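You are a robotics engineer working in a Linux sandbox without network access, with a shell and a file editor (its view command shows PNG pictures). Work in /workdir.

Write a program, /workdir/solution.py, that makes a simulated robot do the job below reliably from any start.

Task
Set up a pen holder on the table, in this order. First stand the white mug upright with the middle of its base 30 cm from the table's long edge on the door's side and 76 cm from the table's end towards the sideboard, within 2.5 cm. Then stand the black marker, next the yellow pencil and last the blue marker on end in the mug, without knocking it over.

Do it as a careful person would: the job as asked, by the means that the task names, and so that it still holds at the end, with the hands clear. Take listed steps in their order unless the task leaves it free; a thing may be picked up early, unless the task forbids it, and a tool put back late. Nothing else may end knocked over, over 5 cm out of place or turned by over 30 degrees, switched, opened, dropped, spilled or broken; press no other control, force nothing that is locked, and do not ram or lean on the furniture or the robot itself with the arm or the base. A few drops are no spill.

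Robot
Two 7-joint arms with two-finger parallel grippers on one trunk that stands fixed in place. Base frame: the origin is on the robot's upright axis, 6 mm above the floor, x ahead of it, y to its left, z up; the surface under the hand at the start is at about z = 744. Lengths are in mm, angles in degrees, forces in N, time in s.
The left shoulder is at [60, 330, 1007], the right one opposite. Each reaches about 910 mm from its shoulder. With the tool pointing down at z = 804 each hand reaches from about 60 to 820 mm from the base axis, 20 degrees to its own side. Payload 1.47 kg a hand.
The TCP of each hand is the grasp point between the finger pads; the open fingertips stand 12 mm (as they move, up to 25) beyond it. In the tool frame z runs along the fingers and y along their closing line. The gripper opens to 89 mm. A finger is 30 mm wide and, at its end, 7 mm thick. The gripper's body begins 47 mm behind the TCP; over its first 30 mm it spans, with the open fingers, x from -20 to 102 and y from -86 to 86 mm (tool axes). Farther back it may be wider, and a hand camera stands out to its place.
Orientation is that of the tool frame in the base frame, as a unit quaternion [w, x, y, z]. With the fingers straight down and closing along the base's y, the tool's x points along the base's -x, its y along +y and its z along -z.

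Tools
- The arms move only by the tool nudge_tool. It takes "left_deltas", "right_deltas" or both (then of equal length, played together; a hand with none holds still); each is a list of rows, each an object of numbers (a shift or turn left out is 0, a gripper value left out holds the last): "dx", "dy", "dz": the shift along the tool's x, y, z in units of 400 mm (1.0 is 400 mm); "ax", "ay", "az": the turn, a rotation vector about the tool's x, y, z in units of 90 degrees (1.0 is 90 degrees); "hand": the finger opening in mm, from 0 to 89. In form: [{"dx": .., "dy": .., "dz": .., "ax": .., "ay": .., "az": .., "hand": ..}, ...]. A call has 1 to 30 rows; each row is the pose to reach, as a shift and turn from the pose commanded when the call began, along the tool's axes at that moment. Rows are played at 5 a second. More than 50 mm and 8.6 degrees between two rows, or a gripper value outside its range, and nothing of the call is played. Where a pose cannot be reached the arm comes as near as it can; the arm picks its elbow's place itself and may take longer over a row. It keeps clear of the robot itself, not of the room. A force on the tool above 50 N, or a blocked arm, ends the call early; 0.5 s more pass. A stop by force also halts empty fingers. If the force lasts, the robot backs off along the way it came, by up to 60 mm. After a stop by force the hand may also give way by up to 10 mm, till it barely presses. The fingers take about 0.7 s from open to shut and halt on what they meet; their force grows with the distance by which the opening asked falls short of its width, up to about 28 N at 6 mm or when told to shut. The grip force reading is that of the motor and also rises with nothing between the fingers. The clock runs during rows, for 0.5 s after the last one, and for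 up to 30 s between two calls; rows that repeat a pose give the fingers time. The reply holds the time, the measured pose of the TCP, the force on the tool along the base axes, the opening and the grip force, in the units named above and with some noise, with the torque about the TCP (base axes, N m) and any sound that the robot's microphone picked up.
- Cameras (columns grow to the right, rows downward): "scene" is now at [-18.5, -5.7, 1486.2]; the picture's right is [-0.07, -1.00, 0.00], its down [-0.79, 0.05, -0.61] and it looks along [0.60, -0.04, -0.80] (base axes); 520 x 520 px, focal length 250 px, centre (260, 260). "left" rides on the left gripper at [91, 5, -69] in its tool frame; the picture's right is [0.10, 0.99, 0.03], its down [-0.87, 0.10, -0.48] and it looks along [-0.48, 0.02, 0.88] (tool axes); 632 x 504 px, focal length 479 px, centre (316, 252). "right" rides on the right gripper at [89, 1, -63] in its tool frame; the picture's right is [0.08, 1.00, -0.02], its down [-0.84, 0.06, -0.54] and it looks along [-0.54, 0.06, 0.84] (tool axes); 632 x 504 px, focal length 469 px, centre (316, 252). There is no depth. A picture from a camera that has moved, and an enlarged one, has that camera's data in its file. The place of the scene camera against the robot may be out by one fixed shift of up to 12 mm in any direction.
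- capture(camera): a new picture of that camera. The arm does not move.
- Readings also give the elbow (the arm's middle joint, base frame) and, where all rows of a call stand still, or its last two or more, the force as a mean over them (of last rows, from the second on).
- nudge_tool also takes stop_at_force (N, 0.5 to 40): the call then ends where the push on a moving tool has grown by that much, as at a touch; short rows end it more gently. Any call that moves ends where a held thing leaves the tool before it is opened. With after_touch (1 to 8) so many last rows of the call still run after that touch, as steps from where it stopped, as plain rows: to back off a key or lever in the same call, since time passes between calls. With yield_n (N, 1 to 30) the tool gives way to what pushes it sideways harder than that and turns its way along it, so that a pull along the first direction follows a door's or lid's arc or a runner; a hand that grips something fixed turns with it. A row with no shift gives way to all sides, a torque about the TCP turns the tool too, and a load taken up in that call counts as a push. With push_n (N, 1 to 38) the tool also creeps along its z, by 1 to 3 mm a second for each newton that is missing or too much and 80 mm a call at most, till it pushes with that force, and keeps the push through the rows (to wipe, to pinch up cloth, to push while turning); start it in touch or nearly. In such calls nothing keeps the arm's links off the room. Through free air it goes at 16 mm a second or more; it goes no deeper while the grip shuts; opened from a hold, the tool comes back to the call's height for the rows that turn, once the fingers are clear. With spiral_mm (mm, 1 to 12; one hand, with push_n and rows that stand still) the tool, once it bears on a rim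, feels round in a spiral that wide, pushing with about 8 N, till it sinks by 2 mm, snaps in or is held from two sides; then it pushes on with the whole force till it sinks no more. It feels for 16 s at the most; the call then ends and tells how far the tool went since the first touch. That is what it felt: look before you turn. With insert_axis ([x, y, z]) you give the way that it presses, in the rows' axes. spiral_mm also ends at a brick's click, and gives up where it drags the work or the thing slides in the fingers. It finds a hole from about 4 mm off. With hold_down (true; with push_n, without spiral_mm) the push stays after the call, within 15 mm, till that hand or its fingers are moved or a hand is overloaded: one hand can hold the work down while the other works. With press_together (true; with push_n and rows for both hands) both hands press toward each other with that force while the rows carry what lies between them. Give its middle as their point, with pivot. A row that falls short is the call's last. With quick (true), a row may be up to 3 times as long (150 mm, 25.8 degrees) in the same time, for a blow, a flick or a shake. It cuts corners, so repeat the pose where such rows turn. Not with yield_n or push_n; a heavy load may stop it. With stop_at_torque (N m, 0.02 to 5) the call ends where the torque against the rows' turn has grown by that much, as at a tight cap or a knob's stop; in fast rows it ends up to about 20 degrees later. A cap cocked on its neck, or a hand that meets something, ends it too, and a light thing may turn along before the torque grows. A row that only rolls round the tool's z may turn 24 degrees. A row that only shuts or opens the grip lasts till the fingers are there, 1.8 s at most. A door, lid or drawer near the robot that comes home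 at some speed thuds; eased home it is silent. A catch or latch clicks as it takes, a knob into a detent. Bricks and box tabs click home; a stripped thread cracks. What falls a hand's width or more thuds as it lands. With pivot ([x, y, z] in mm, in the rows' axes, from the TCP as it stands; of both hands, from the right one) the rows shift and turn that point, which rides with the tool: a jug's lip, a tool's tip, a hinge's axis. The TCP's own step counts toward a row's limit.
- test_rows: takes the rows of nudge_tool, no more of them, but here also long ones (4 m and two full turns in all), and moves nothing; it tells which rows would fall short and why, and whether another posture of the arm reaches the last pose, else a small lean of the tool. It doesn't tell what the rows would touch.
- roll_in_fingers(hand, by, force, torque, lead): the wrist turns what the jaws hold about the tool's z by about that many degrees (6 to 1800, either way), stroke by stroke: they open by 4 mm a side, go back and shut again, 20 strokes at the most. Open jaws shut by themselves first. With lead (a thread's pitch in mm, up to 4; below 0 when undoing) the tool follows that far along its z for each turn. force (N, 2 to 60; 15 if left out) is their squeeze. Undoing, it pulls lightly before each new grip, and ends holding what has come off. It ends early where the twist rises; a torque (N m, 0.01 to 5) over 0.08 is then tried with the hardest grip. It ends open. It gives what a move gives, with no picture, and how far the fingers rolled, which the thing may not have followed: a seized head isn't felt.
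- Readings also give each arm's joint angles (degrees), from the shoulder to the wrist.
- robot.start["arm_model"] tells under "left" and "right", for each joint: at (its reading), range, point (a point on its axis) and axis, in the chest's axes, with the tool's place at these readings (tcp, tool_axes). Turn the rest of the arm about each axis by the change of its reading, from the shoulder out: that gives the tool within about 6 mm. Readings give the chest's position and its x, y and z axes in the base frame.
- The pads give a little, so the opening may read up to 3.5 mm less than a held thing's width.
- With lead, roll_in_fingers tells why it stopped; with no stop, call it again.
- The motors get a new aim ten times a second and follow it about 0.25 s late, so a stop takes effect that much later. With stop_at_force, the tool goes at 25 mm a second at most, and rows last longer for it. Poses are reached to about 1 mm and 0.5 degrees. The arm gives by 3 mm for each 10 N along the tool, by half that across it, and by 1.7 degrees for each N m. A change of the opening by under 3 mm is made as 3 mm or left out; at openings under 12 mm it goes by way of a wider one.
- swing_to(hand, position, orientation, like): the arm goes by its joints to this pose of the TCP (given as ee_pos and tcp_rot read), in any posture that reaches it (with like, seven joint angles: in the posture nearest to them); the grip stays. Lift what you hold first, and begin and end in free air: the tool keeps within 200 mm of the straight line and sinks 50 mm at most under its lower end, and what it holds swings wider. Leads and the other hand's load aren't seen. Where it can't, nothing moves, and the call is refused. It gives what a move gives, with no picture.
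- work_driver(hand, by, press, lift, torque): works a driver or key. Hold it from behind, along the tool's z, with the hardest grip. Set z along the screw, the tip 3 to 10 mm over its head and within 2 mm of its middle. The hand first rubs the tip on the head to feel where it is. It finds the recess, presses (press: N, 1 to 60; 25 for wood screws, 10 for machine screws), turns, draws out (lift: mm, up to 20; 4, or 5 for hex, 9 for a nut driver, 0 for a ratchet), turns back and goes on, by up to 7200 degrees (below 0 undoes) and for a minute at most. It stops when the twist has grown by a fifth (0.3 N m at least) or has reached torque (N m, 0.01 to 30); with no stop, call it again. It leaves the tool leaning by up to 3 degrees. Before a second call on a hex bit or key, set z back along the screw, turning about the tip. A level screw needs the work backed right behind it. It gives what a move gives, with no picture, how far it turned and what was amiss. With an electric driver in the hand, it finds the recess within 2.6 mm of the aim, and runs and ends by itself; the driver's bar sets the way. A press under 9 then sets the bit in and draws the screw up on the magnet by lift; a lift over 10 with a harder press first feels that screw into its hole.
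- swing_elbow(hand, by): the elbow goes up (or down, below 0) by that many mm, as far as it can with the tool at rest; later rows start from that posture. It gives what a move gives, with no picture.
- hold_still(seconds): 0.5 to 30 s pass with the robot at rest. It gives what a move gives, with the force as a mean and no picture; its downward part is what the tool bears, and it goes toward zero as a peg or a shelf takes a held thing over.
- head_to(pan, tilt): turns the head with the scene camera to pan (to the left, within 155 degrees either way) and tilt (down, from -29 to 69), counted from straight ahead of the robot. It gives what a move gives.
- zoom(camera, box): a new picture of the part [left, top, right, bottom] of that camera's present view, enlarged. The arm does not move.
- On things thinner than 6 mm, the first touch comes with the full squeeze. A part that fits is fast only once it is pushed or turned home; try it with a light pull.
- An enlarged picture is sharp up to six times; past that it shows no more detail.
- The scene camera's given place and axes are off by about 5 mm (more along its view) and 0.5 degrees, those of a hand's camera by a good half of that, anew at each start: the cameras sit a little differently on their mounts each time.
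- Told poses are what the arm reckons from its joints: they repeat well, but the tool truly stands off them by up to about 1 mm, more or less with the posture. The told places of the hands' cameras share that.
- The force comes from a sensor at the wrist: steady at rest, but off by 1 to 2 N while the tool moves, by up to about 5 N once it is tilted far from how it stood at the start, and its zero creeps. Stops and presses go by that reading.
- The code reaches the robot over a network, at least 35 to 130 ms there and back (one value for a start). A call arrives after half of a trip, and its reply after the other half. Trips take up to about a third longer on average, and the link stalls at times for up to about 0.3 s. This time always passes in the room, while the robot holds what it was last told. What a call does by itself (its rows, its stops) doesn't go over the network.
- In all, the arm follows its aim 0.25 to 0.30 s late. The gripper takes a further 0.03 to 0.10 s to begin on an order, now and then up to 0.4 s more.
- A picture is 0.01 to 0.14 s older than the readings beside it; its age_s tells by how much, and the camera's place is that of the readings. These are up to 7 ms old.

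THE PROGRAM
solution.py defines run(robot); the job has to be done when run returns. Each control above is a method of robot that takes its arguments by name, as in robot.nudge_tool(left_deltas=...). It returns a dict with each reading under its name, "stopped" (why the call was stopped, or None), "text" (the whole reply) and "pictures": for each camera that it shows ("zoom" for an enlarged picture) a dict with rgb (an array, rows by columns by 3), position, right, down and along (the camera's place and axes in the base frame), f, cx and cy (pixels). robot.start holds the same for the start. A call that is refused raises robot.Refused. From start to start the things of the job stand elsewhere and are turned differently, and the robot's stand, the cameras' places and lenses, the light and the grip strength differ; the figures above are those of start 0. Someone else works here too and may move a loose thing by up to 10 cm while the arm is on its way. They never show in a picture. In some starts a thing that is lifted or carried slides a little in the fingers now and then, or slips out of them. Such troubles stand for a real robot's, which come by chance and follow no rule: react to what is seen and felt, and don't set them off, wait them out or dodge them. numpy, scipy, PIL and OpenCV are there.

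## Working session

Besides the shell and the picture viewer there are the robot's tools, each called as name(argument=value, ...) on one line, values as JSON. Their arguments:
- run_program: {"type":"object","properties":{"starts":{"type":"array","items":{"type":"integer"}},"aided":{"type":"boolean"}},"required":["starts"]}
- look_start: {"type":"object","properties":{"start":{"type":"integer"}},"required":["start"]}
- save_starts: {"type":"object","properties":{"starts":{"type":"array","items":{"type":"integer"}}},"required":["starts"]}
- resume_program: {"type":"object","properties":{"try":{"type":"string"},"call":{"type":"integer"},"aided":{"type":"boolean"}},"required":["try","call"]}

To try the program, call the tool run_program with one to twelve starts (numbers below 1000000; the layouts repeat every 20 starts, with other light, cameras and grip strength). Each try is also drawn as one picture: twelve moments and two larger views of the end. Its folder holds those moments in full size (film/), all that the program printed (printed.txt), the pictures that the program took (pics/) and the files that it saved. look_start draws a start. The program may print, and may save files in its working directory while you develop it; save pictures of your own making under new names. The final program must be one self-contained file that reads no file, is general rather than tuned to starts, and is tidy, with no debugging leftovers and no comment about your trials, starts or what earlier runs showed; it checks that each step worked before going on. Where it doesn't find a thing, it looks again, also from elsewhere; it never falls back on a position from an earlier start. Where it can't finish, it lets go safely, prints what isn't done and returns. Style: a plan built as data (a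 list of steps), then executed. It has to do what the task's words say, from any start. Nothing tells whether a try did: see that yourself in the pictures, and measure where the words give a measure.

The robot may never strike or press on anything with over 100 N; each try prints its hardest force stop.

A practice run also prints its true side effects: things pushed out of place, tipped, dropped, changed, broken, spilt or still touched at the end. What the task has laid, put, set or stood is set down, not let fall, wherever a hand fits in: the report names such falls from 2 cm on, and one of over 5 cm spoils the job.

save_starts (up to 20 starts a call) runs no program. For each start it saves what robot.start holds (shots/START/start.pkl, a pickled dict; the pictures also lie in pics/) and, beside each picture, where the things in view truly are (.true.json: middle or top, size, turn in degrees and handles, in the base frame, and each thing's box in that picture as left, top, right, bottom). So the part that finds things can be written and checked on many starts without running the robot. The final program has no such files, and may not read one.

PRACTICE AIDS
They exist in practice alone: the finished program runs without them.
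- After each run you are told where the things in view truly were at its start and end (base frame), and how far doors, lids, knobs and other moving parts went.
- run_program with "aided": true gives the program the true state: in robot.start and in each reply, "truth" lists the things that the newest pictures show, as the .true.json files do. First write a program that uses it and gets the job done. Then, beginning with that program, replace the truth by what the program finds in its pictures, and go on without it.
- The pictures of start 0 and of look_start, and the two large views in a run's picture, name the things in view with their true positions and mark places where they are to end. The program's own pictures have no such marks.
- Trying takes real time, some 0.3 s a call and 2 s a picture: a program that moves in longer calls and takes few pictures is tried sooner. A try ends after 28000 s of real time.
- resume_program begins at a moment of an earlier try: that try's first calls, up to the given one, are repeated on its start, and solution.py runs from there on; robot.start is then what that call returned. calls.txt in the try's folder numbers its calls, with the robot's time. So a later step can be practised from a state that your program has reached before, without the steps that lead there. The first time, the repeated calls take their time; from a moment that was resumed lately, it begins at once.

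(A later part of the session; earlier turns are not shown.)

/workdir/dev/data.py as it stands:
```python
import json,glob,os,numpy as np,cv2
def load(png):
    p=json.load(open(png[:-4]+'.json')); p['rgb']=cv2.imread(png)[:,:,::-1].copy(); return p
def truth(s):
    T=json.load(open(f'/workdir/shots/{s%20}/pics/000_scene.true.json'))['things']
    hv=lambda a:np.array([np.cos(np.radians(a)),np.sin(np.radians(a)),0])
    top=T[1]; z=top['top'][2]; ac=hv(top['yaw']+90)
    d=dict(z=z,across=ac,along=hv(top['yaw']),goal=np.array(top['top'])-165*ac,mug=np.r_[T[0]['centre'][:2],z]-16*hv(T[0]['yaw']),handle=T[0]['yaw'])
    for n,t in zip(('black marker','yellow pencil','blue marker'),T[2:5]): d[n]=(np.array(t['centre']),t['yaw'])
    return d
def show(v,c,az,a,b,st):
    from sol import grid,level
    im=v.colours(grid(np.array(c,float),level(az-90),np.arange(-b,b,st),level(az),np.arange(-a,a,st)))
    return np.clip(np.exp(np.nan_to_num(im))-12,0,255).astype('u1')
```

run_program(starts=[6,9,11,15,16,17,18,19], aided=true)

```text
start 6: the program ran to its end; ended at 317 s after 203 calls; force stops 0; side effects: none; picture: runs/012_start6/film.png
truly, at the start (base frame, mm): enamel mug middle [484.0, -226.0, 795.0], turned 23.0 degrees; table top top [823.0, 68.0, 755.0], turned -86.0 degrees; marker pen middle [554.0, 152.0, 764.0], turned -89.0 degrees; pencil middle [437.0, 79.0, 759.0], turned 146.0 degrees; marker pen middle [598.0, -181.0, 764.0], turned 101.0 degrees
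truly, at the end (base frame, mm): enamel mug middle [678.0, 61.0, 795.0], turned 18.0 degrees; table top top [823.0, 68.0, 755.0], turned -86.0 degrees; marker pen middle [692.0, 58.0, 826.0], turned -178.0 degrees; pencil middle [676.0, 80.0, 824.0], turned 83.0 degrees; marker pen middle [640.0, 40.0, 826.0], turned -144.0 degrees; ruler middle [460.0, -472.0, 756.0], turned -86.0 degrees; safety goggles middle [627.0, 696.0, 790.0], turned -71.0 degrees
truly, parts that move: dial turns from 0 (shut) to 355 (open) degrees: 0 at the start, 0 to 0 on the way, 0 at the end; lighter trigger slides from 0 (shut) to 8 (open) mm: -0 at the start, -0 to -0 on the way, -0 at the end; lighter gas slide slides from 0 (shut) to 12 (open) mm: 0.1 at the start, 0.1 to 0.1 on the way, 0.1 at the end; red strip turns from 0 (shut) to -41 (open) degrees: -0.2 at the start, -0.2 to -0.2 on the way, -0.2 at the end; red strip turns from 0 (shut) to -41 (open) degrees: 0.2 at the start, 0.2 to 0.2 on the way, 0.2 at the end; red strip turns from 0 (shut) to -41 (open) degrees: -0.2 at the start, -0.2 to -0.2 on the way, -0.2 at the end; red strip turns from 0 (shut) to -41 (open) degrees: -0.2 at the start, -0.2 to -0.2 on the way, -0.2 at the end; red strip turns from 0 (shut) to -41 (open) degrees: 0.2 at the start, 0.2 to 0.2 on the way, 0.2 at the end
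The pen holder is set up.

start 9: the program ran to its end; ended at 418 s after 277 calls; force stops 0; side effects: none; picture: runs/012_start9/film.png
truly, at the start (base frame, mm): enamel mug middle [575.0, -255.0, 786.0], turned 8.0 degrees; table top top [869.0, -4.0, 746.0], turned -91.0 degrees; marker pen middle [546.0, 0.0, 756.0], turned 75.0 degrees; pencil middle [500.0, 237.0, 750.0], turned -104.0 degrees; marker pen middle [460.0, -182.0, 756.0], turned 119.0 degrees
truly, at the end (base frame, mm): enamel mug middle [720.0, 2.0, 786.0], turned 3.0 degrees; marker pen middle [732.0, 2.0, 818.0], turned 178.0 degrees; pencil middle [670.0, 2.0, 836.0], turned -1.0 degrees; marker pen middle [690.0, -23.0, 818.0], turned -128.0 degrees; ruler middle [562.0, -496.0, 748.0], turned -100.0 degrees; lid middle [701.0, -715.0, 956.0], turned -100.0 degrees
truly, parts that move: lighter trigger slides from 0 (shut) to 8 (open) mm: -0 at the start, -0 to -0 on the way, -0 at the end; lighter gas slide slides from 0 (shut) to 12 (open) mm: 0.1 at the start, 0.1 to 0.1 on the way, 0.1 at the end; dial turns from 0 (shut) to 355 (open) degrees: 0 at the start, 0 to 0 on the way, 0 at the end; red strip turns from 0 (shut) to -41 (open) degrees: -0.2 at the start, -0.2 to -0.2 on the way, -0.2 at the end; red strip turns from 0 (shut) to -41 (open) degrees: -0.2 at the start, -0.2 to -0.2 on the way, -0.2 at the end; red strip turns from 0 (shut) to -41 (open) degrees: -0.2 at the start, -0.2 to -0.2 on the way, -0.2 at the end; red strip turns from 0 (shut) to -41 (open) degrees: -0.2 at the start, -0.2 to -0.2 on the way, -0.2 at the end; B-marked fuel tab turns from 0 (shut) to 100 (open) degrees: 0 at the start, 0 to 0 on the way, 0 at the end
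Setback: the yellow pencil has shifted in the fingers.
Setback: the yellow pencil has slipped out of the fingers.
The pen holder is set up.

start 11: the program ran to its end; ended at 420 s after 308 calls; force stops 0; side effects: none; picture: runs/012_start11/film.png
truly, at the start (base frame, mm): enamel mug middle [430.0, -326.0, 787.0], turned 11.0 degrees; table top top [806.0, -128.0, 747.0], turned -97.0 degrees; marker pen middle [472.0, 52.0, 756.0], turned -95.0 degrees; pencil middle [502.0, 208.0, 751.0], turned -24.0 degrees; marker pen middle [487.0, -131.0, 756.0], turned 102.0 degrees; lighter gas slide middle [594.0, -447.0, 770.0], slid to 0.1 (shut 0.0, open 12.0); long gas lighter middle [570.0, -465.0, 758.0], turned -111.0 degrees; lighter trigger middle [576.0, -446.0, 757.0], slid to -0.0 (shut 0.0, open 8.0)
truly, at the end (base frame, mm): enamel mug middle [658.0, -105.0, 787.0], turned 2.0 degrees; marker pen middle [672.0, -106.0, 818.0], turned 1.0 degrees; pencil middle [502.0, 208.0, 751.0], turned -24.0 degrees; marker pen middle [487.0, -131.0, 756.0], turned 102.0 degrees; ruler middle [405.0, -636.0, 749.0], turned -74.0 degrees; snuffer cup middle [587.0, -706.0, 794.0], turned -97.0 degrees; water bottle middle [605.0, -809.0, 854.0], turned -87.0 degrees; lighter trigger middle [576.0, -446.0, 757.0], slid to -0.0 (shut 0.0, open 8.0)
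truly, parts that move: lighter gas slide slides from 0 (shut) to 12 (open) mm: 0.1 at the start, 0.1 to 0.1 on the way, 0.1 at the end; lighter trigger slides from 0 (shut) to 8 (open) mm: -0 at the start, -0 to -0 on the way, -0 at the end; kitchen scale tare button slides from 0 (shut) to 2 (open) mm: -0 at the start, -0 to -0 on the way, -0 at the end; dial turns from 0 (shut) to 355 (open) degrees: 0 at the start, 0 to 0 on the way, 0 at the end; red strip turns from 0 (shut) to -41 (open) degrees: -0.2 at the start, -0.2 to -0.2 on the way, -0.2 at the end; red strip turns from 0 (shut) to -41 (open) degrees: -0.3 at the start, -0.3 to -0.3 on the way, -0.3 at the end; red strip turns from 0 (shut) to -41 (open) degrees: -0.2 at the start, -0.2 to -0.2 on the way, -0.2 at the end; red strip turns from 0 (shut) to -41 (open) degrees: -0.2 at the start, -0.2 to -0.2 on the way, -0.2 at the end
Setback: the mug is no longer where it was seen.
Setback: the mug does not hang free.
Setback: the yellow pencil is not where it was seen.
Setback: the yellow pencil is not where it was seen.
Setback: the yellow pencil is not where it was seen.
Setback: the yellow pencil is not where it was seen.
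Setback: the yellow pencil is not where it was seen.
Setback: the yellow pencil is not where it was seen.
Setback: the yellow pencil is not where it was seen.
Setback: the yellow pencil is not where it was seen.
Not done: stand the yellow pencil in the mug; stand the blue marker in the mug

start 15: the program ran to its end; ended at 300 s after 202 calls; force stops 0; side effects: none; picture: runs/012_start15/film.png
truly, at the start (base frame, mm): enamel mug middle [474.0, -317.0, 784.0], turned -10.0 degrees; table top top [828.0, -72.0, 744.0], turned -96.0 degrees; marker pen middle [518.0, 275.0, 753.0], turned 77.0 degrees; pencil middle [707.0, 64.0, 748.0], turned -3.0 degrees; marker pen middle [427.0, 59.0, 753.0], turned 80.0 degrees
truly, at the end (base frame, mm): enamel mug middle [679.0, -57.0, 784.0], turned -8.0 degrees; marker pen middle [691.0, -56.0, 816.0], turned -177.0 degrees; pencil middle [630.0, -54.0, 834.0], turned 12.0 degrees; marker pen middle [649.0, -80.0, 816.0], turned 56.0 degrees; ruler middle [445.0, -537.0, 746.0], turned -96.0 degrees; lid middle [640.0, -757.0, 954.0], turned -86.0 degrees; snuffer cup middle [620.0, -655.0, 791.0], turned -96.0 degrees; lighter trigger middle [574.0, -445.0, 754.0], slid to -0.0 (shut 0.0, open 8.0)
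truly, parts that move: lighter trigger slides from 0 (shut) to 8 (open) mm: -0 at the start, -0 to -0 on the way, -0 at the end; lighter gas slide slides from 0 (shut) to 12 (open) mm: 0.1 at the start, 0.1 to 0.1 on the way, 0.1 at the end; dial turns from 0 (shut) to 355 (open) degrees: 0 at the start, 0 to 0 on the way, 0 at the end; red strip turns from 0 (shut) to -41 (open) degrees: -0.2 at the start, -0.2 to -0.2 on the way, -0.2 at the end; red strip turns from 0 (shut) to -41 (open) degrees: -0.2 at the start, -0.2 to -0.2 on the way, -0.2 at the end; red strip turns from 0 (shut) to -41 (open) degrees: -0.2 at the start, -0.2 to -0.2 on the way, -0.2 at the end; red strip turns from 0 (shut) to -41 (open) degrees: 0.2 at the start, 0.2 to 0.2 on the way, 0.2 at the end; red strip turns from 0 (shut) to -40 (open) degrees: -0 at the start, -0 to -0 on the way, -0 at the end
The pen holder is set up.

start 16: the program ran to its end; ended at 419 s after 287 calls; force stops 0; side effects: none; picture: runs/012_start16/film.png
truly, at the start (base frame, mm): enamel mug middle [442.0, -286.0, 782.0], turned -18.0 degrees; table top top [831.0, -47.0, 742.0], turned -93.0 degrees; marker pen middle [742.0, 89.0, 751.0], turned -102.0 degrees; pencil middle [444.0, 351.0, 746.0], turned 49.0 degrees; marker pen middle [521.0, -62.0, 751.0], turned 74.0 degrees
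truly, at the end (base frame, mm): enamel mug middle [683.0, -45.0, 782.0], turned -33.0 degrees; table top top [831.0, -47.0, 742.0], turned -93.0 degrees; marker pen middle [700.0, -38.0, 813.0], turned 173.0 degrees; pencil middle [675.0, -60.0, 809.0], turned 93.0 degrees; marker pen middle [646.0, -21.0, 813.0], turned -32.0 degrees; ruler middle [454.0, -527.0, 743.0], turned -119.0 degrees; lid middle [673.0, -739.0, 952.0], turned -83.0 degrees
truly, parts that move: lighter trigger slides from 0 (shut) to 8 (open) mm: -0 at the start, -0 to -0 on the way, -0 at the end; lighter gas slide slides from 0 (shut) to 12 (open) mm: 0.1 at the start, 0.1 to 0.1 on the way, 0.1 at the end; dial turns from 0 (shut) to 355 (open) degrees: 0 at the start, 0 to 0 on the way, 0 at the end; red strip turns from 0 (shut) to -41 (open) degrees: -0.2 at the start, -0.2 to -0.2 on the way, -0.2 at the end; red strip turns from 0 (shut) to -41 (open) degrees: -0.2 at the start, -0.2 to -0.2 on the way, -0.2 at the end; red strip turns from 0 (shut) to -41 (open) degrees: -0.2 at the start, -0.2 to -0.2 on the way, -0.2 at the end; red strip turns from 0 (shut) to -41 (open) degrees: -0.2 at the start, -0.2 to -0.2 on the way, -0.2 at the end; B-marked fuel tab turns from 0 (shut) to 100 (open) degrees: 0 at the start, 0 to 0 on the way, 0 at the end
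Setback: the mug is no longer where it was seen.
Setback: the mug has slipped out of the fingers.
Setback: the yellow pencil has slipped out of the fingers.
The pen holder is set up.

start 17: the program ran to its end; ended at 309 s after 208 calls; force stops 0; side effects: none; picture: runs/012_start17/film.png
truly, at the start (base frame, mm): enamel mug middle [386.0, -103.0, 798.0], turned 11.0 degrees; table top top [793.0, 45.0, 758.0], turned -89.0 degrees; marker pen middle [422.0, 336.0, 767.0], turned -150.0 degrees; pencil middle [386.0, 90.0, 762.0], turned -37.0 degrees; marker pen middle [598.0, -110.0, 767.0], turned 163.0 degrees; pliers middle [674.0, 343.0, 766.0], turned 37.0 degrees
truly, at the end (base frame, mm): enamel mug middle [645.0, 45.0, 798.0], turned 11.0 degrees; marker pen middle [657.0, 45.0, 830.0], turned 8.0 degrees; pencil middle [595.0, 43.0, 848.0], turned 175.0 degrees; marker pen middle [618.0, 17.0, 830.0], turned -109.0 degrees; ruler middle [466.0, -508.0, 760.0], turned -54.0 degrees; lid middle [685.0, -657.0, 968.0], turned -79.0 degrees; safety goggles middle [632.0, 683.0, 794.0], turned -74.0 degrees
truly, parts that move: lighter trigger slides from 0 (shut) to 8 (open) mm: -0 at the start, -0 to -0 on the way, -0 at the end; lighter gas slide slides from 0 (shut) to 12 (open) mm: 0.1 at the start, 0.1 to 0.1 on the way, 0.1 at the end; dial turns from 0 (shut) to 355 (open) degrees: 0 at the start, 0 to 0 on the way, 0 at the end; red strip turns from 0 (shut) to -41 (open) degrees: -0.3 at the start, -0.3 to -0.3 on the way, -0.3 at the end; B-marked fuel tab turns from 0 (shut) to 100 (open) degrees: 0 at the start, 0 to 0 on the way, 0 at the end; red strip turns from 0 (shut) to -41 (open) degrees: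 -0.3 at the start, -0.3 to -0.3 on the way, -0.3 at the end; red strip turns from 0 (shut) to -41 (open) degrees: -0.2 at the start, -0.2 to -0.2 on the way, -0.2 at the end; red strip turns from 0 (shut) to -41 (open) degrees: 0.2 at the start, 0.2 to 0.2 on the way, 0.2 at the end
The pen holder is set up.

start 18: the program ran to its end; ended at 311 s after 206 calls; force stops 0; side effects: none; picture: runs/012_start18/film.png
truly, at the start (base frame, mm): enamel mug middle [545.0, -175.0, 781.0], turned 19.0 degrees; table top top [857.0, 68.0, 741.0], turned -86.0 degrees; marker pen middle [501.0, 180.0, 750.0], turned -11.0 degrees; pencil middle [644.0, 281.0, 745.0], turned 24.0 degrees; marker pen middle [472.0, 15.0, 750.0], turned -120.0 degrees
truly, at the end (base frame, mm): enamel mug middle [706.0, 60.0, 781.0], turned 17.0 degrees; table top top [857.0, 68.0, 741.0], turned -86.0 degrees; marker pen middle [714.0, 71.0, 813.0], turned -161.0 degrees; pencil middle [695.0, 80.0, 809.0], turned -84.0 degrees; marker pen middle [667.0, 60.0, 810.0], turned -28.0 degrees; safety goggles middle [608.0, 665.0, 778.0], turned -103.0 degrees; ruler middle [544.0, -497.0, 742.0], turned -75.0 degrees
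truly, parts that move: dial turns from 0 (shut) to 355 (open) degrees: 0 at the start, 0 to 0 on the way, 0 at the end; lighter trigger slides from 0 (shut) to 8 (open) mm: -0 at the start, -0 to -0 on the way, -0 at the end; lighter gas slide slides from 0 (shut) to 12 (open) mm: 0.1 at the start, 0.1 to 0.1 on the way, 0.1 at the end; red strip turns from 0 (shut) to -41 (open) degrees: -0.3 at the start, -0.3 to -0.3 on the way, -0.3 at the end; red strip turns from 0 (shut) to -41 (open) degrees: -0.2 at the start, -0.2 to -0.2 on the way, -0.2 at the end; B-marked fuel tab turns from 0 (shut) to 100 (open) degrees: 0 at the start, 0 to 0 on the way, 0 at the end; red strip turns from 0 (shut) to -41 (open) degrees: 0.1 at the start, 0.1 to 0.1 on the way, 0.1 at the end; red strip turns from 0 (shut) to -41 (open) degrees: 0.2 at the start, 0.2 to 0.2 on the way, 0.2 at the end
The pen holder is set up.

start 19: the program ran to its end; ended at 349 s after 238 calls; force stops 0; side effects: none; picture: runs/012_start19/film.png
truly, at the start (base frame, mm): enamel mug middle [420.0, -232.0, 787.0], turned -14.0 degrees; table top top [802.0, -91.0, 747.0], turned -97.0 degrees; marker pen middle [541.0, 286.0, 756.0], turned 60.0 degrees; pencil middle [643.0, 130.0, 751.0], turned 11.0 degrees; marker pen middle [483.0, -144.0, 756.0], turned -12.0 degrees
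truly, at the end (base frame, mm): enamel mug middle [657.0, -82.0, 787.0], turned -26.0 degrees; table top top [802.0, -91.0, 747.0], turned -97.0 degrees; marker pen middle [673.0, -74.0, 818.0], turned -165.0 degrees; pencil middle [608.0, -74.0, 836.0], turned 3.0 degrees; marker pen middle [628.0, -98.0, 818.0], turned 64.0 degrees; ruler middle [379.0, -553.0, 748.0], turned -75.0 degrees; lid middle [602.0, -773.0, 957.0], turned -87.0 degrees; snuffer cup middle [584.0, -670.0, 795.0], turned -97.0 degrees; water bottle middle [602.0, -773.0, 853.0], turned -87.0 degrees; lighter trigger middle [557.0, -446.0, 757.0], slid to -0.0 (shut 0.0, open 8.0); lighter gas slide middle [573.0, -437.0, 770.0], slid to 0.1 (shut 0.0, open 12.0)
truly, parts that move: lighter gas slide slides from 0 (shut) to 12 (open) mm: 0.1 at the start, 0.1 to 0.1 on the way, 0.1 at the end; lighter trigger slides from 0 (shut) to 8 (open) mm: -0 at the start, -0 to -0 on the way, -0 at the end; dial turns from 0 (shut) to 355 (open) degrees: 0 at the start, 0 to 0 on the way, 0 at the end; red strip turns from 0 (shut) to -41 (open) degrees: -0.2 at the start, -0.2 to -0.2 on the way, -0.2 at the end; red strip turns from 0 (shut) to -41 (open) degrees: -0.2 at the start, -0.2 to -0.2 on the way, -0.2 at the end; red strip turns from 0 (shut) to -41 (open) degrees: -0.2 at the start, -0.2 to -0.2 on the way, -0.2 at the end; red strip turns from 0 (shut) to -41 (open) degrees: -0.2 at the start, -0.2 to -0.2 on the way, -0.2 at the end; red strip turns from 0 (shut) to -41 (open) degrees: 0.2 at the start, 0.2 to 0.2 on the way, 0.2 at the end
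Setback: the mug is no longer where it was seen.
The pen holder is set up.
```

```bash
cd /workdir && python3 dev/sumr.py 012; grep -h '  shift' runs/012*/log.txt | tr -s ' ' | tr '\n' ';'
```

```text
012_start6 mugerr1.2 m137@4 | m137@4 p134@61 | m137@4 p134@61 m138@-145  
      -90/0 a-3.1 s87/87 f1.4 | 90/180 a-1.3 s91/91 f2. | -75/210 a0.4 s61/61 f-0.4 ['yelTTF', 'yelTTF'] 
012_start9 mugerr2.3 m137@2 | m137@2 p173@179 | m137@2 p173@179 m138@-120  
      90/0 a-5.5 s71/71 f0. | 90/180 a-8.2 s35/58 | -90/180 a6.8 s88/88 f-3. | 90/240 a-0.3 s77/77 f-5.5  POSTURE
012_start11 mugerr2.7 m137@-1  
      90/0 a-4.1 s91/91 f-0.1 ['blaTTF', 'blaTTF', 'blaTTF', 'blaTTF', 'blaTTF', 'blaTTF', 'blaTTF', 'blaTTF', 'blaTTF'] 
012_start15 mugerr1.0 m136@-0 | m136@-3 p172@179 | m136@-3 p172@179 m137@-119  
      90/0 a-4.3 s69/69 f3.1 | 90/180 a0.9 s98/98 f-1.3 | 90/240 a-2.8 s83/83 f4.6  
012_start16 mugerr2.4 m138@-3 | m138@-3 p131@-77 | m138@-3 p131@-77 m138@147  
      -90/0 a0.6 s87/86 f3. | 90/180 a2.0 s1.00/1.00 f-3.1 | 75/150 a0.2 s78/78 f1.9 ['yelTTF', 'yelTTF'] 
012_start17 mugerr1.8 m137@6 | m137@6 p172@178 | m137@6 p172@178 m137@-114  
      -90/0 a0.8 s93/93 f-0.2 | 90/180 a-0.6 s89/92 f-2.7 | 90/240 a1.0 s84/84 f-0.7 ['blaTTF'] 
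012_start18 mugerr1.7 m137@34 | m137@34 p133@80 | m137@34 p133@80 m134@169  
      75/30 a2.1 s68/68 f2.1 | -90/180 a0.4 s96/96 f-1.9 | -60/210 a2.7 s72/72 f1.6 ['yelTTF'] 
012_start19 mugerr2.0 m137@2 | m137@2 p171@178 | m137@2 p171@178 m137@-122  
      -90/0 a1.7 s78/78 f0. | -90/180 a-0.4 s95/95 f-2.9 | 90/240 a1.3 s85/85 f2.1 ['blaFFT', 'blaFFT', 'blaFFT', 'yelTTF', 'yelTTF'] 
 shift 0.99 [-6. -1.]; shift 0.99 [-6.5 -1.5]; shift 0.97 [ 7.5 -6.5]; shift 0.97 [-2.5 -6.5]; shift 0.99 [ 2. -8.]; shift 0.98 [ 7.5 -4. ]; shift 0.99 [ 1. -0.5]; shift 0.96 [-4. -4.]; shift 0.96 [6.5 0. ]; shift 0.98 [-4. -1.]; shift 0.98 [-1.5 -4. ]; shift 0.98 [ 1. -0.5]; shift 0.98 [2. 4.5]; shift 0.95 [-2.5 -1. ]; shift 0.99 [7. 1.5]; shift 0.99 [-4. 3.];
```

```bash
cd /workdir && wc -l parts/*.py && cat parts/0_head.py parts/1_vision.py
```

```text
  120 parts/0_head.py
  368 parts/1_vision.py
  230 parts/2_arm.py
  218 parts/3_scene.py
  498 parts/4_steps.py
   48 parts/5_plan.py
 1482 total
"""Set up a pen holder: stand the mug on its place, then stand three pens in it.

The robot stands at the table's long edge on the door's side, with the sideboard to its right.
Lengths are in mm and angles in degrees; places are in the base frame unless said otherwise.
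"""
import copy
from collections import Counter
from dataclasses import dataclass
from functools import partial
from itertools import product
from typing import Callable

import cv2
import numpy as np
from scipy import ndimage
from scipy.spatial.transform import Rotation

# ---------------------------------------------------------------- the job and its things

FROM_EDGE = 300.0
FROM_END = 760.0
TABLE_HEIGHT_ABOUT = 748.0
TABLE_HEIGHT_SPREAD = 25.0

MUG_HEIGHT = 80.0
MUG_FLOOR = 4.0
MUG_INNER = 39.0
MUG_LIP = 41.5
MUG_OUTER = 43.0
HANDLE_REACH = 75.0


@dataclass(frozen=True)
class Pen:
    """`light_part` counts from the middle towards the head, which is the cap or the point.

    `lanes` are the azimuths at which the pen best leans on the mug's rim to leave the others room.
    """
    name: str
    colour: str
    length: float
    radius: float
    light_part: tuple
    lanes: tuple
    lean: float


BLACK_MARKER = Pen("black marker", "black", 135.0, 8.7, (-59.0, 20.0), lanes=(0,), lean=9.0)
PENCIL = Pen("yellow pencil", "yellow", 172.0, 3.7, (-86.0, 82.0), lanes=(180,), lean=4.0)
BLUE_MARKER = Pen("blue marker", "blue", 135.0, 8.7, (-59.0, 20.0), lanes=(90, -90), lean=9.0)
PENS = (BLACK_MARKER, PENCIL, BLUE_MARKER)


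@dataclass
class PenPose:
    middle: np.ndarray
    to_head: np.ndarray

    def ends(self, pen):
        return self.middle + np.outer([-0.5, 0.5], pen.length * self.to_head)


# ---------------------------------------------------------------- geometry

UP = np.array([0.0, 0.0, 1.0])


def norm(vector):
    return np.linalg.norm(vector, axis=-1)


def unit(vector):
    return vector / norm(vector)[..., None]


def level(azimuth):
    """The level unit vector(s) at this angle from straight ahead."""
    angle = np.radians(azimuth)
    return np.stack([np.cos(angle), np.sin(angle), np.zeros_like(angle)], axis=-1)


def azimuth_of(vector):
    return np.degrees(np.arctan2(vector[1], vector[0]))


def at_height(point, z):
    return np.array([point[0], point[1], z], float)


def turn(axis, angle):
    return cv2.Rodrigues(np.asarray(axis, float) * np.radians(angle))[0]


def grid(origin, row_axis, rows, column_axis, columns):
    """A flat lattice of points, as an array of rows by columns by 3."""
    return (origin + np.multiply.outer(rows, row_axis)[:, None]
            + np.multiply.outer(columns, column_axis)[None])


def robust_fit(terms, values, tolerance):
    """Linear least squares that shrugs off outliers; gives the weights and the residuals."""
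    residuals = values - np.median(values)
    for slack in (4, 3, 2, 1, 1, 1):
        trust = 1 / (1 + (residuals / (slack * tolerance)) ** 2)
        weights = np.linalg.lstsq(terms * trust[:, None], values * trust, rcond=None)[0]
        residuals = values - terms @ weights
    return weights, residuals


def best_fit(score, low, high):
    """The best parameters between `low` and `high`, by a random search that narrows down."""
    random = np.random.default_rng(0)
    trials = random.uniform(low, high, (8000, len(low)))
    for spread in (0.06, 0.04, 0.025, 0.015, 0.008, 0.004):
        leaders = trials[np.argsort(score(trials))[-50:]]
        scatter = random.normal(0, spread * np.subtract(high, low), (25, *leaders.shape))
        trials = np.vstack([leaders, *np.clip(leaders + scatter, low, high)])
    return trials[score(trials).argmax()]


# ---------------------------------------------------------------- seeing

# Weights on the logarithms of red, green and blue. Differences of these between two spots
# hardly depend on the exposure or on the colour of the light.
LIGHTNESS = np.array([0.5, 0.5, 0.0], np.float32)
PALENESS = np.array([0.0, 0.7, 0.3], np.float32)
BLUENESS = np.array([-1.0, 0.0, 1.0], np.float32)
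YELLOWNESS = np.array([0.0, 1.0, -1.0], np.float32)
YELLOW_NOT_BROWN = np.array([-1.0, 2.0, -1.0], np.float32)


class View:
    """A picture with its camera. What it does not show reads as NaN."""

    def __init__(self, picture):
        self.image = np.log(cv2.GaussianBlur(picture["rgb"].astype(np.float32), (0, 0), 0.6) + 12)
        self.position = np.array(picture["position"], float)
        self.axes = np.array([picture[name] for name in ("right", "down", "along")], float)
        self.focal = picture["f"]
        self.centre = np.array([picture["cx"], picture["cy"]]) - 0.5

    def pixels(self, points):
        seen = (points - self.position) @ self.axes.T
        return self.centre + self.focal * seen[..., :2] / np.maximum(seen[..., 2:], 1.0)

    def hide(self, corners):
        """Blanks what lies behind the convex body with these corners."""
        outline = cv2.convexHull(np.clip(self.pixels(corners), -9999, 9999).astype(np.int32))
        cover = cv2.fillConvexPoly(np.zeros(self.image.shape[:2], np.uint8), outline, 1)
        self.image[cover > 0] = np.nan

    def colours(self, lattice):
        return cv2.remap(self.image, self.pixels(lattice).astype(np.float32), None,
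                         cv2.INTER_LINEAR, borderValue=(np.nan,) * 3)


def evidence(contrast, full):
    """Maps a contrast to 0..1, where `full` or more counts as 1 and the unseen as 0."""
    return np.clip(np.nan_to_num(contrast) / full, 0, 1)


def rise(values, span, axis=-1):
    """By how much the values grow from `span` samples before to `span` samples after."""
    kernel = np.zeros(2 * span + 1)
    kernel[[0, -1]] = -1, 1
    return np.nan_to_num(ndimage.correlate1d(values, kernel, axis=axis, mode="nearest"))


def picture_shift(first, second, around):
    """How far the wood's grain lies in the second view from where it is in the first; or None."""
    step, margin = 0.5, 50
    span = np.arange(-90.0, 90.0, step)
    grains = []
    for view in (first, second):
        shade = view.colours(grid(around, level(0), span, level(90), span)) @ LIGHTNESS
        grains.append(np.nan_to_num(cv2.GaussianBlur(shade, (0, 0), 2) - cv2.GaussianBlur(shade, (0, 0), 9)))
    match = cv2.matchTemplate(grains[1], grains[0][margin:-margin, margin:-margin], cv2.TM_CCOEFF_NORMED)
    peak = np.array(np.unravel_index(match.argmax(), match.shape))
    DEBUG.append(("shift", match.max(), (peak - margin) * step))
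    return np.r_[(peak - margin) * step, 0] if match.max() > 0.5 else None


def edge_support(views, origin, outward, offsets, stations):
    """For each offset along `outward`: the length over which dark wood gives way to light floor."""
    lattice = grid(origin, outward, offsets, np.cross(UP, outward), stations)
    votes = [evidence(rise(view.colours(lattice) @ PALENESS, 2, axis=0) - 0.08, 0.2) for view in views]
    votes = ndimage.uniform_filter1d(np.max(votes, axis=0), 3, axis=0)
    return votes.sum(axis=1) * (stations[1] - stations[0])


def find_table_corner(views, table_z):
    """Where the near edge meets the right end, and the direction across the table; or None."""
    origin = np.array([400.0, 0.0, table_z])
    offsets = np.arange(-180.0, 180.0, 2.0)
    lines = []
    for azimuth in np.arange(-15, 15.1, 0.25):
        support = edge_support(views, origin, -level(azimuth), offsets, np.arange(-500.0, 900.0, 6.0))
        lines.append((support.max(), azimuth, offsets[support.argmax()]))
    length, azimuth, offset = max(lines)
    if length < 400:
        return None
    across, along = level(azimuth), level(azimuth - 90)
    on_edge = origin - offset * across
    offsets = np.arange(450.0, 1100.0, 2.0)
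    support = edge_support(views, on_edge, along, offsets, np.arange(50.0, 290.0, 3.0))
    if support.max() < 110:
        return None
    return on_edge + offsets[support.argmax()] * along, across


def light_bars(view, centre, reach, pen):
    """The likeliest middles and azimuths of bars that have the size of the pen's light part."""
    step = 2.0
    length = round((pen.light_part[1] - pen.light_part[0]) / step)
    inner, outer = int(0.5 * pen.radius / step), round((1.25 * pen.radius + 4) / step)
    along_bar = np.r_[np.full(6, -0.3 / 6), np.zeros(2), np.full(length, 1 / length),
                      np.zeros(2), np.full(6, -0.3 / 6)]
    span = np.arange(-reach - pen.length / 2, reach + pen.length / 2, step)
    flat = view.colours(grid(centre, level(90), span, level(0), span)) @ LIGHTNESS
    pivot = (-span[0] / step,) * 2
    bars = []
    for azimuth in range(0, 180, 3):
        shade = cv2.warpAffine(flat, cv2.getRotationMatrix2D(pivot, azimuth, 1), flat.shape,
                               borderValue=np.nan)
        ridge = (np.minimum(np.roll(shade, inner, 0), np.roll(shade, -inner, 0))
                 - np.fmax(np.roll(shade, outer, 0), np.roll(shade, -outer, 0)))
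        score = cv2.filter2D(evidence(ridge, 0.45), -1, along_bar[None])
        for _ in range(3):
            row, column = np.unravel_index(score.argmax(), score.shape)
            middle = centre + span[row] * level(azimuth + 90) + span[column] * level(azimuth)
            bars.append((score[row, column], middle, azimuth))
            cv2.circle(score, (int(column), int(row)), 10, 0, -1)
    distinct = []
    for score, middle, azimuth in sorted(bars, key=lambda bar: -bar[0]):
        if score > 0.45 and all(norm(middle - other) > 16 for other, _ in distinct):
            distinct.append((middle, azimuth))
    return distinct[:6]


def facing(view, middle, direction):
    """The unit vector across a bar that points most nearly at the camera."""
    to_camera = view.position - middle
    return unit(to_camera - (to_camera @ direction) * direction)


def fit_bar_axis(view, middle, azimuth, pen):
    """Centres the axis between the bar's sides; also gives the share of it that has such sides."""
    half = 0.42 * (pen.light_part[1] - pen.light_part[0])
    stations, offsets = np.linspace(-half, half, 30), np.arange(-15.0, 15.1, 0.25)
    for _ in range(2):
        across = level(azimuth + 90) / facing(view, middle, level(azimuth))[2]
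        shade = view.colours(grid(middle, level(azimuth), stations, across, offsets))
        slope = rise(np.exp(shade @ LIGHTNESS), 4)
        right = offsets[np.argmax(slope * (abs(offsets + pen.radius) < 5), axis=1)]
        left = offsets[np.argmin(slope * (abs(offsets - pen.radius) < 5), axis=1)]
        (shift, skew), residuals = robust_fit(np.c_[np.ones(30), stations], (left + right) / 2, 0.5)
        middle = middle + shift * across
        azimuth = azimuth_of(level(azimuth) + skew * across)
    sound = (abs(residuals) < 1.3) & (abs(left - right - 2 * pen.radius + 0.5) < 4.3)
    return middle, level(azimuth), sound.mean()


def fit_bar_ends(view, middle, direction, pen):
    """Centres the bar between its two ends; gives None if these are not both seen."""
    half = (pen.light_part[1] - pen.light_part[0]) / 2
    stations = np.arange(-half - 25, half + 25, 0.5)
    skin = middle + pen.radius * facing(view, middle, direction)
    line = grid(skin, UP, [0.0], direction, stations)
    slope = np.clip(rise(view.colours(line)[0] @ LIGHTNESS, 4), -0.6, 0.6)
    slope = ndimage.uniform_filter1d(slope, 7)
    misfit = abs(stations[None] - stations[:, None] - 2 * half) / (2 * half)
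    score = slope[:, None] - slope[None] - 2 * misfit - 9 * (misfit > 0.09)
    first, last = np.unravel_index(score.argmax(), score.shape)
    if min(slope[first], -slope[last]) < 0.1:
        return None
    return middle + direction * (stations[first] + stations[last]) / 2


def cross_section(view, middle, direction, start, end, offsets):
    """The colours across a bar, averaged along it from `start` to `end`."""
    across = np.cross(facing(view, middle, direction), direction)
    lattice = grid(middle, direction, np.linspace(start, end, 24), across, offsets)
    return np.ma.masked_invalid(view.colours(lattice)).mean(axis=0).filled(np.nan)


def read_marker(view, middle, direction, pen):
    """How well the cap beside a white barrel has this marker's colour, and where it lies."""
    half = (pen.light_part[1] - pen.light_part[0]) / 2
    offsets = np.arange(-16.0, 16.1, 1.0)
    core = abs(offsets) <= 7
    barrel = cross_section(view, middle, direction, -30, 30, offsets)[core].mean(axis=0)
    ends = []
    for way in (direction, -direction):
        section = cross_section(view, middle, way, half + 17, half + 41, offsets)
        cap = section[core]
        flanks = np.array([section[:4].mean(axis=0), section[-4:].mean(axis=0)])
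        shading = abs((cap[None] - flanks[:, None]) @ LIGHTNESS).mean(axis=1)
        stands_out = np.fmin.reduce(shading + 2 * (cap.mean(axis=0) - flanks) @ BLUENESS)
        blueness = np.sort((cap - barrel) @ BLUENESS)[-7:].mean()
        darkness = np.median((barrel - cap) @ LIGHTNESS)
        ends.append((np.nan_to_num(stands_out), blueness, darkness, way))
    (bare, *_), (capped, blueness, darkness, way) = sorted(ends, key=lambda end: end[0])
    DEBUG.append(("cap", bare, capped, blueness, darkness))
    if capped < max(0.15, bare + 0.1) or darkness < 0.35 or blueness < -0.25:
        return 0.0, way
    return (blueness - 0.42 if pen.colour == "blue" else 0.56 - max(blueness, 0.2)), way


def read_pencil(view, middle, direction, pen):
    """How yellow a thin bar is against its ferrule, and where its point lies."""
    skin = middle + pen.radius * facing(view, middle, direction)
    body = cross_section(view, skin, direction, -50, 50, [-1.5, 1.5]).mean(axis=0) @ YELLOWNESS
    ends = []
    for way in (direction, -direction):
        neck = cross_section(view, skin, way, 62, 70, [-1.5, 1.5]).mean(axis=0) @ YELLOWNESS
        bluntness = cross_section(view, skin, way, 76, 82, [-2.5, 2.5]).mean(axis=0) @ LIGHTNESS
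        ends.append((neck - bluntness, neck, way))
    (_, ferrule, _), (_, neck, way) = sorted(ends, key=lambda end: end[0])
    DEBUG.append(("pencil", body, body - min(ferrule, neck), abs(ends[0][0] - ends[1][0])))
    return body - min(ferrule, neck) - 0.05, way


def find_pen(pen, view, around, reach):
    """The pose of this pen where it lies on the table within `reach` of `around`; or None."""
    read = read_pencil if pen is PENCIL else read_marker
    best, best_match = None, 0.0
    for middle, azimuth in light_bars(view, around + pen.radius * UP, reach, pen):
        middle, direction, soundness = fit_bar_axis(view, middle, azimuth, pen)
        DEBUG.append(("bar", middle.round(), soundness))
        middle = fit_bar_ends(view, middle, direction, pen) if soundness > 0.7 else None
        if middle is not None:
            match, to_head = read(view, middle, direction, pen)
            if match > best_match:
                best = PenPose(middle - np.mean(pen.light_part) * to_head, to_head)
                best_match = match + 0.05
                DEBUG.append(("best", soundness, *DEBUG[-1][1:]))
    return best


def track_pen(view, pen, pose):
    """Refines a lying pen's pose in a close view; gives None if it no longer lies there."""
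    offset = np.mean(pen.light_part)
    expected = pose.middle + offset * pose.to_head
    middle, direction, soundness = fit_bar_axis(view, expected, azimuth_of(pose.to_head), pen)
    centred = fit_bar_ends(view, middle, direction, pen)
    DEBUG.append(("track", soundness, middle - expected, centred is not None and centred - middle))
    if soundness < 0.55 or direction @ pose.to_head < np.cos(np.radians(6)):
        return None
    return PenPose((middle if centred is None else centred) - offset * direction, direction)


def fit_rim(view, centre):
    """Fits a circle to the inner edge of the mug's blue rim: its centre, radius and seen share."""
    rays, radii = level(np.arange(0, 360, 4)), np.arange(MUG_LIP - 6, MUG_LIP + 6, 0.25)
    for _ in range(3):
        slope = rise(view.colours(centre + rays[:, None] * radii[:, None]) @ LIGHTNESS, 4)
        seen = slope.min(axis=1) < -0.12
        if seen.sum() < 20:
            return centre, 0.0, 0.0
        edge = radii[slope.argmin(axis=1)][seen]
        (radius, *shift), residuals = robust_fit(np.c_[np.ones(len(edge)), rays[seen, :2]], edge, 0.5)
        centre = centre + np.r_[shift, 0]
    return centre, radius, np.sum(abs(residuals) < 1.2) / len(rays)


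def find_mug(view, around, reach):
    """The middle of the base of the upright mug within `reach` of `around`; or None."""
    step = 1.0
    span = np.arange(-reach - MUG_OUTER, reach + MUG_OUTER, step)
    lattice = grid(around + MUG_HEIGHT * UP, level(0), span, level(90), span)
    flat = view.colours(lattice)
    flat = np.dstack([-flat @ LIGHTNESS, 2 * flat @ BLUENESS])
    score = np.zeros(flat.shape[:2])
    for ray in level(np.arange(0, 360, 15))[:, :2]:
        rim, wall = (np.roll(flat, tuple(-np.round(ray * radius / step).astype(int)), (0, 1))
                     for radius in (MUG_LIP + 1.5, MUG_LIP - 3))
        score += evidence((rim - wall).min(axis=2), 0.4) / 24
    best, best_match = None, 0.95
    for _ in range(3):
        row, column = np.unravel_index(score.argmax(), score.shape)
        centre, radius, share = fit_rim(view, lattice[row, column])
        in_view = np.isfinite(view.colours(centre + MUG_LIP * level(np.arange(0, 360, 4))[None])).mean()
        match = (score[row, column] + share) / max(in_view, 0.6)
        DEBUG.append(("mug", score[row, column], radius, share, in_view, match))
        if match > best_match and abs(radius - MUG_LIP) < 3:
            best, best_match = at_height(centre, around[2]), match
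        cv2.circle(score, (int(column), int(row)), 20, 0, -1)
    return best


def find_handle(view, mug):
    """The azimuth of the mug's handle in a view from above."""
    azimuths = np.arange(0, 360, 3)
    radii = np.linspace(MUG_OUTER + 10, HANDLE_REACH - 7, 10)
    lattice = mug + 0.8 * MUG_HEIGHT * UP + level(azimuths)[:, None] * radii[:, None]
    shade = np.nan_to_num(view.colours(lattice) @ PALENESS).min(axis=1)
    return float(azimuths[ndimage.uniform_filter1d(shade, 3, mode="wrap").argmax()])


def looks(colour, tint):
    """How much colours, given as their tint against white, look like the named one (0..1)."""
    lightness, blueness = tint @ LIGHTNESS, tint @ BLUENESS
    if colour == "white":
        return evidence(lightness + 0.5, 0.6) * evidence(0.45 - abs(blueness), 0.15)
    if colour == "black":
        return evidence(0.1 - lightness, 0.5) * evidence(0.45 - abs(blueness - 0.1), 0.2)
    if colour == "blue":
        return evidence(blueness - 0.3, 0.25)
    return evidence(tint @ YELLOW_NOT_BROWN - 0.15, 0.2)


def pen_likeness(view, mug, pen, middles, to_heads):
    """How well a view of the mug shows the pen in each of many poses: its shape, and its paint."""
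    stations = np.linspace(-0.48, 0.48, 24) * pen.length
    coloured = abs(stations) < 68 if pen is PENCIL else stations != np.clip(stations, *pen.light_part)
    axis = middles[:, None] + stations[:, None] * to_heads[:, None]
    across = unit(np.cross(view.position - middles, to_heads))
    offsets = [np.cross(to_heads, across) * 0.9 * pen.radius]
    offsets += [across * side * (pen.radius + margin) for margin in (-1.7, 2) for side in (1, -1)]
    lattice = axis[:, :, None] + np.stack(offsets, axis=1)[:, None]
    span = np.linspace(-26, 26, 15)
    white = np.median(view.colours(grid(mug + MUG_HEIGHT * UP, level(0), span, level(90), span)), axis=(0, 1))
    tint = view.colours(lattice.reshape(len(axis), -1, 3)).reshape(lattice.shape) - white
    skin, contrast = tint[:, :, 0], tint[:, :, 1:3] - tint[:, :, 3:]
    outline = evidence(norm(contrast) + abs(contrast @ BLUENESS), 0.5)
    outline = (outline.mean(axis=2) + outline.min(axis=2)) / 2
    paint = looks(pen.colour, skin)
    likeness = np.where(coloured, paint, 1 - paint if pen is PENCIL else looks("white", skin))
    likeness *= 0.25 + 0.75 * outline
    sight = view.position - axis
    depth = mug[2] + MUG_HEIGHT - axis[..., 2]
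    at_rim = axis + sight * (depth / sight[..., 2])[..., None]
    likeness[(depth > 0) & (norm((at_rim - mug)[..., :2]) > MUG_INNER)] = 0.45
    # What stands out of the mug tells more than what is in its shade.
    return np.array([np.average(likeness, 1, np.where(depth < 0, 1, 0.35)),
                     np.average(paint, 1, (coloured & (depth < 0)) + 1e-6)])


def find_standing_pen(views, mug, pen):
    """The foot and the top of the pen where it stands in the mug; or None."""
    def ends(trials):
        foot, at_rim = (np.c_[xy / np.maximum(norm(xy), 1)[:, None] * (MUG_INNER + 1 - pen.radius),
                              np.full(len(xy), z)]
                        for xy, z in ((trials[:, :2], MUG_FLOOR), (trials[:, 2:4], MUG_HEIGHT)))
        return mug + foot, mug + foot + pen.length * unit(at_rim - foot)

    def likeness(trials):
        foot, top = ends(trials)
        to_head = np.sign(trials[:, 4:]) * unit(top - foot)
        return np.mean([pen_likeness(view, mug, pen, (foot + top) / 2, to_head) for view in views], axis=0)

    best = best_fit(lambda trials: [1, 0.25] @ likeness(trials), [-1] * 5, [1] * 5)[None]
    DEBUG.append(("standing", pen.name, *likeness(best)[:, 0], *(np.vstack(ends(best)) - mug).round()))
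    shape, paint = likeness(best)[:, 0]
    return np.vstack(ends(best)) if shape > 0.55 and shape + paint > 1 else None


def find_held_pen(view, mug, pen, pinch, hinge, ends):
    """The foot and the top of a held pen; None if it has slid or swung far from `ends`."""
    to_foot = unit(ends[0] - ends[1])
    arm = (ends.mean(axis=0) - pinch) @ to_foot

    def poses(trials):
        along = level(trials[:, 0]) @ [to_foot, np.cross(hinge, to_foot), hinge]
        return pinch + (arm + trials[:, 1:2]) * along + trials[:, 2:3] * np.cross(hinge, along), along

    def likeness(trials):
        middles, along = poses(trials)
        return pen_likeness(view, mug, pen, middles, np.sign(trials[:, 3:]) * along)[0]

    fits = np.array([best_fit(likeness, [-12, -8, -5, -1], [12, 12, 5, 1]),
                     best_fit(likeness, [-120, -60, -5, -1], [45, 12, 5, 1])])
    near, far = likeness(fits)
    DEBUG.append(("heldfit", fits[:, :3].round(1).tolist(), near, far))
    if near < max(0.27, far - 0.12):
        return None
    middle, along = (values[0] for values in poses(fits * [1, 0, 1, 1]))
    return middle + np.outer([0.5, -0.5], pen.length * along)


def mug_has_moved(view, mug):
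    """Whether a view in which the mug may be partly hidden speaks against its being there."""
    found = find_mug(view, mug, 110)
    if found is not None:
        return norm(found - mug) > 7
    return fit_rim(view, mug + MUG_HEIGHT * UP)[2] < 0.15
```

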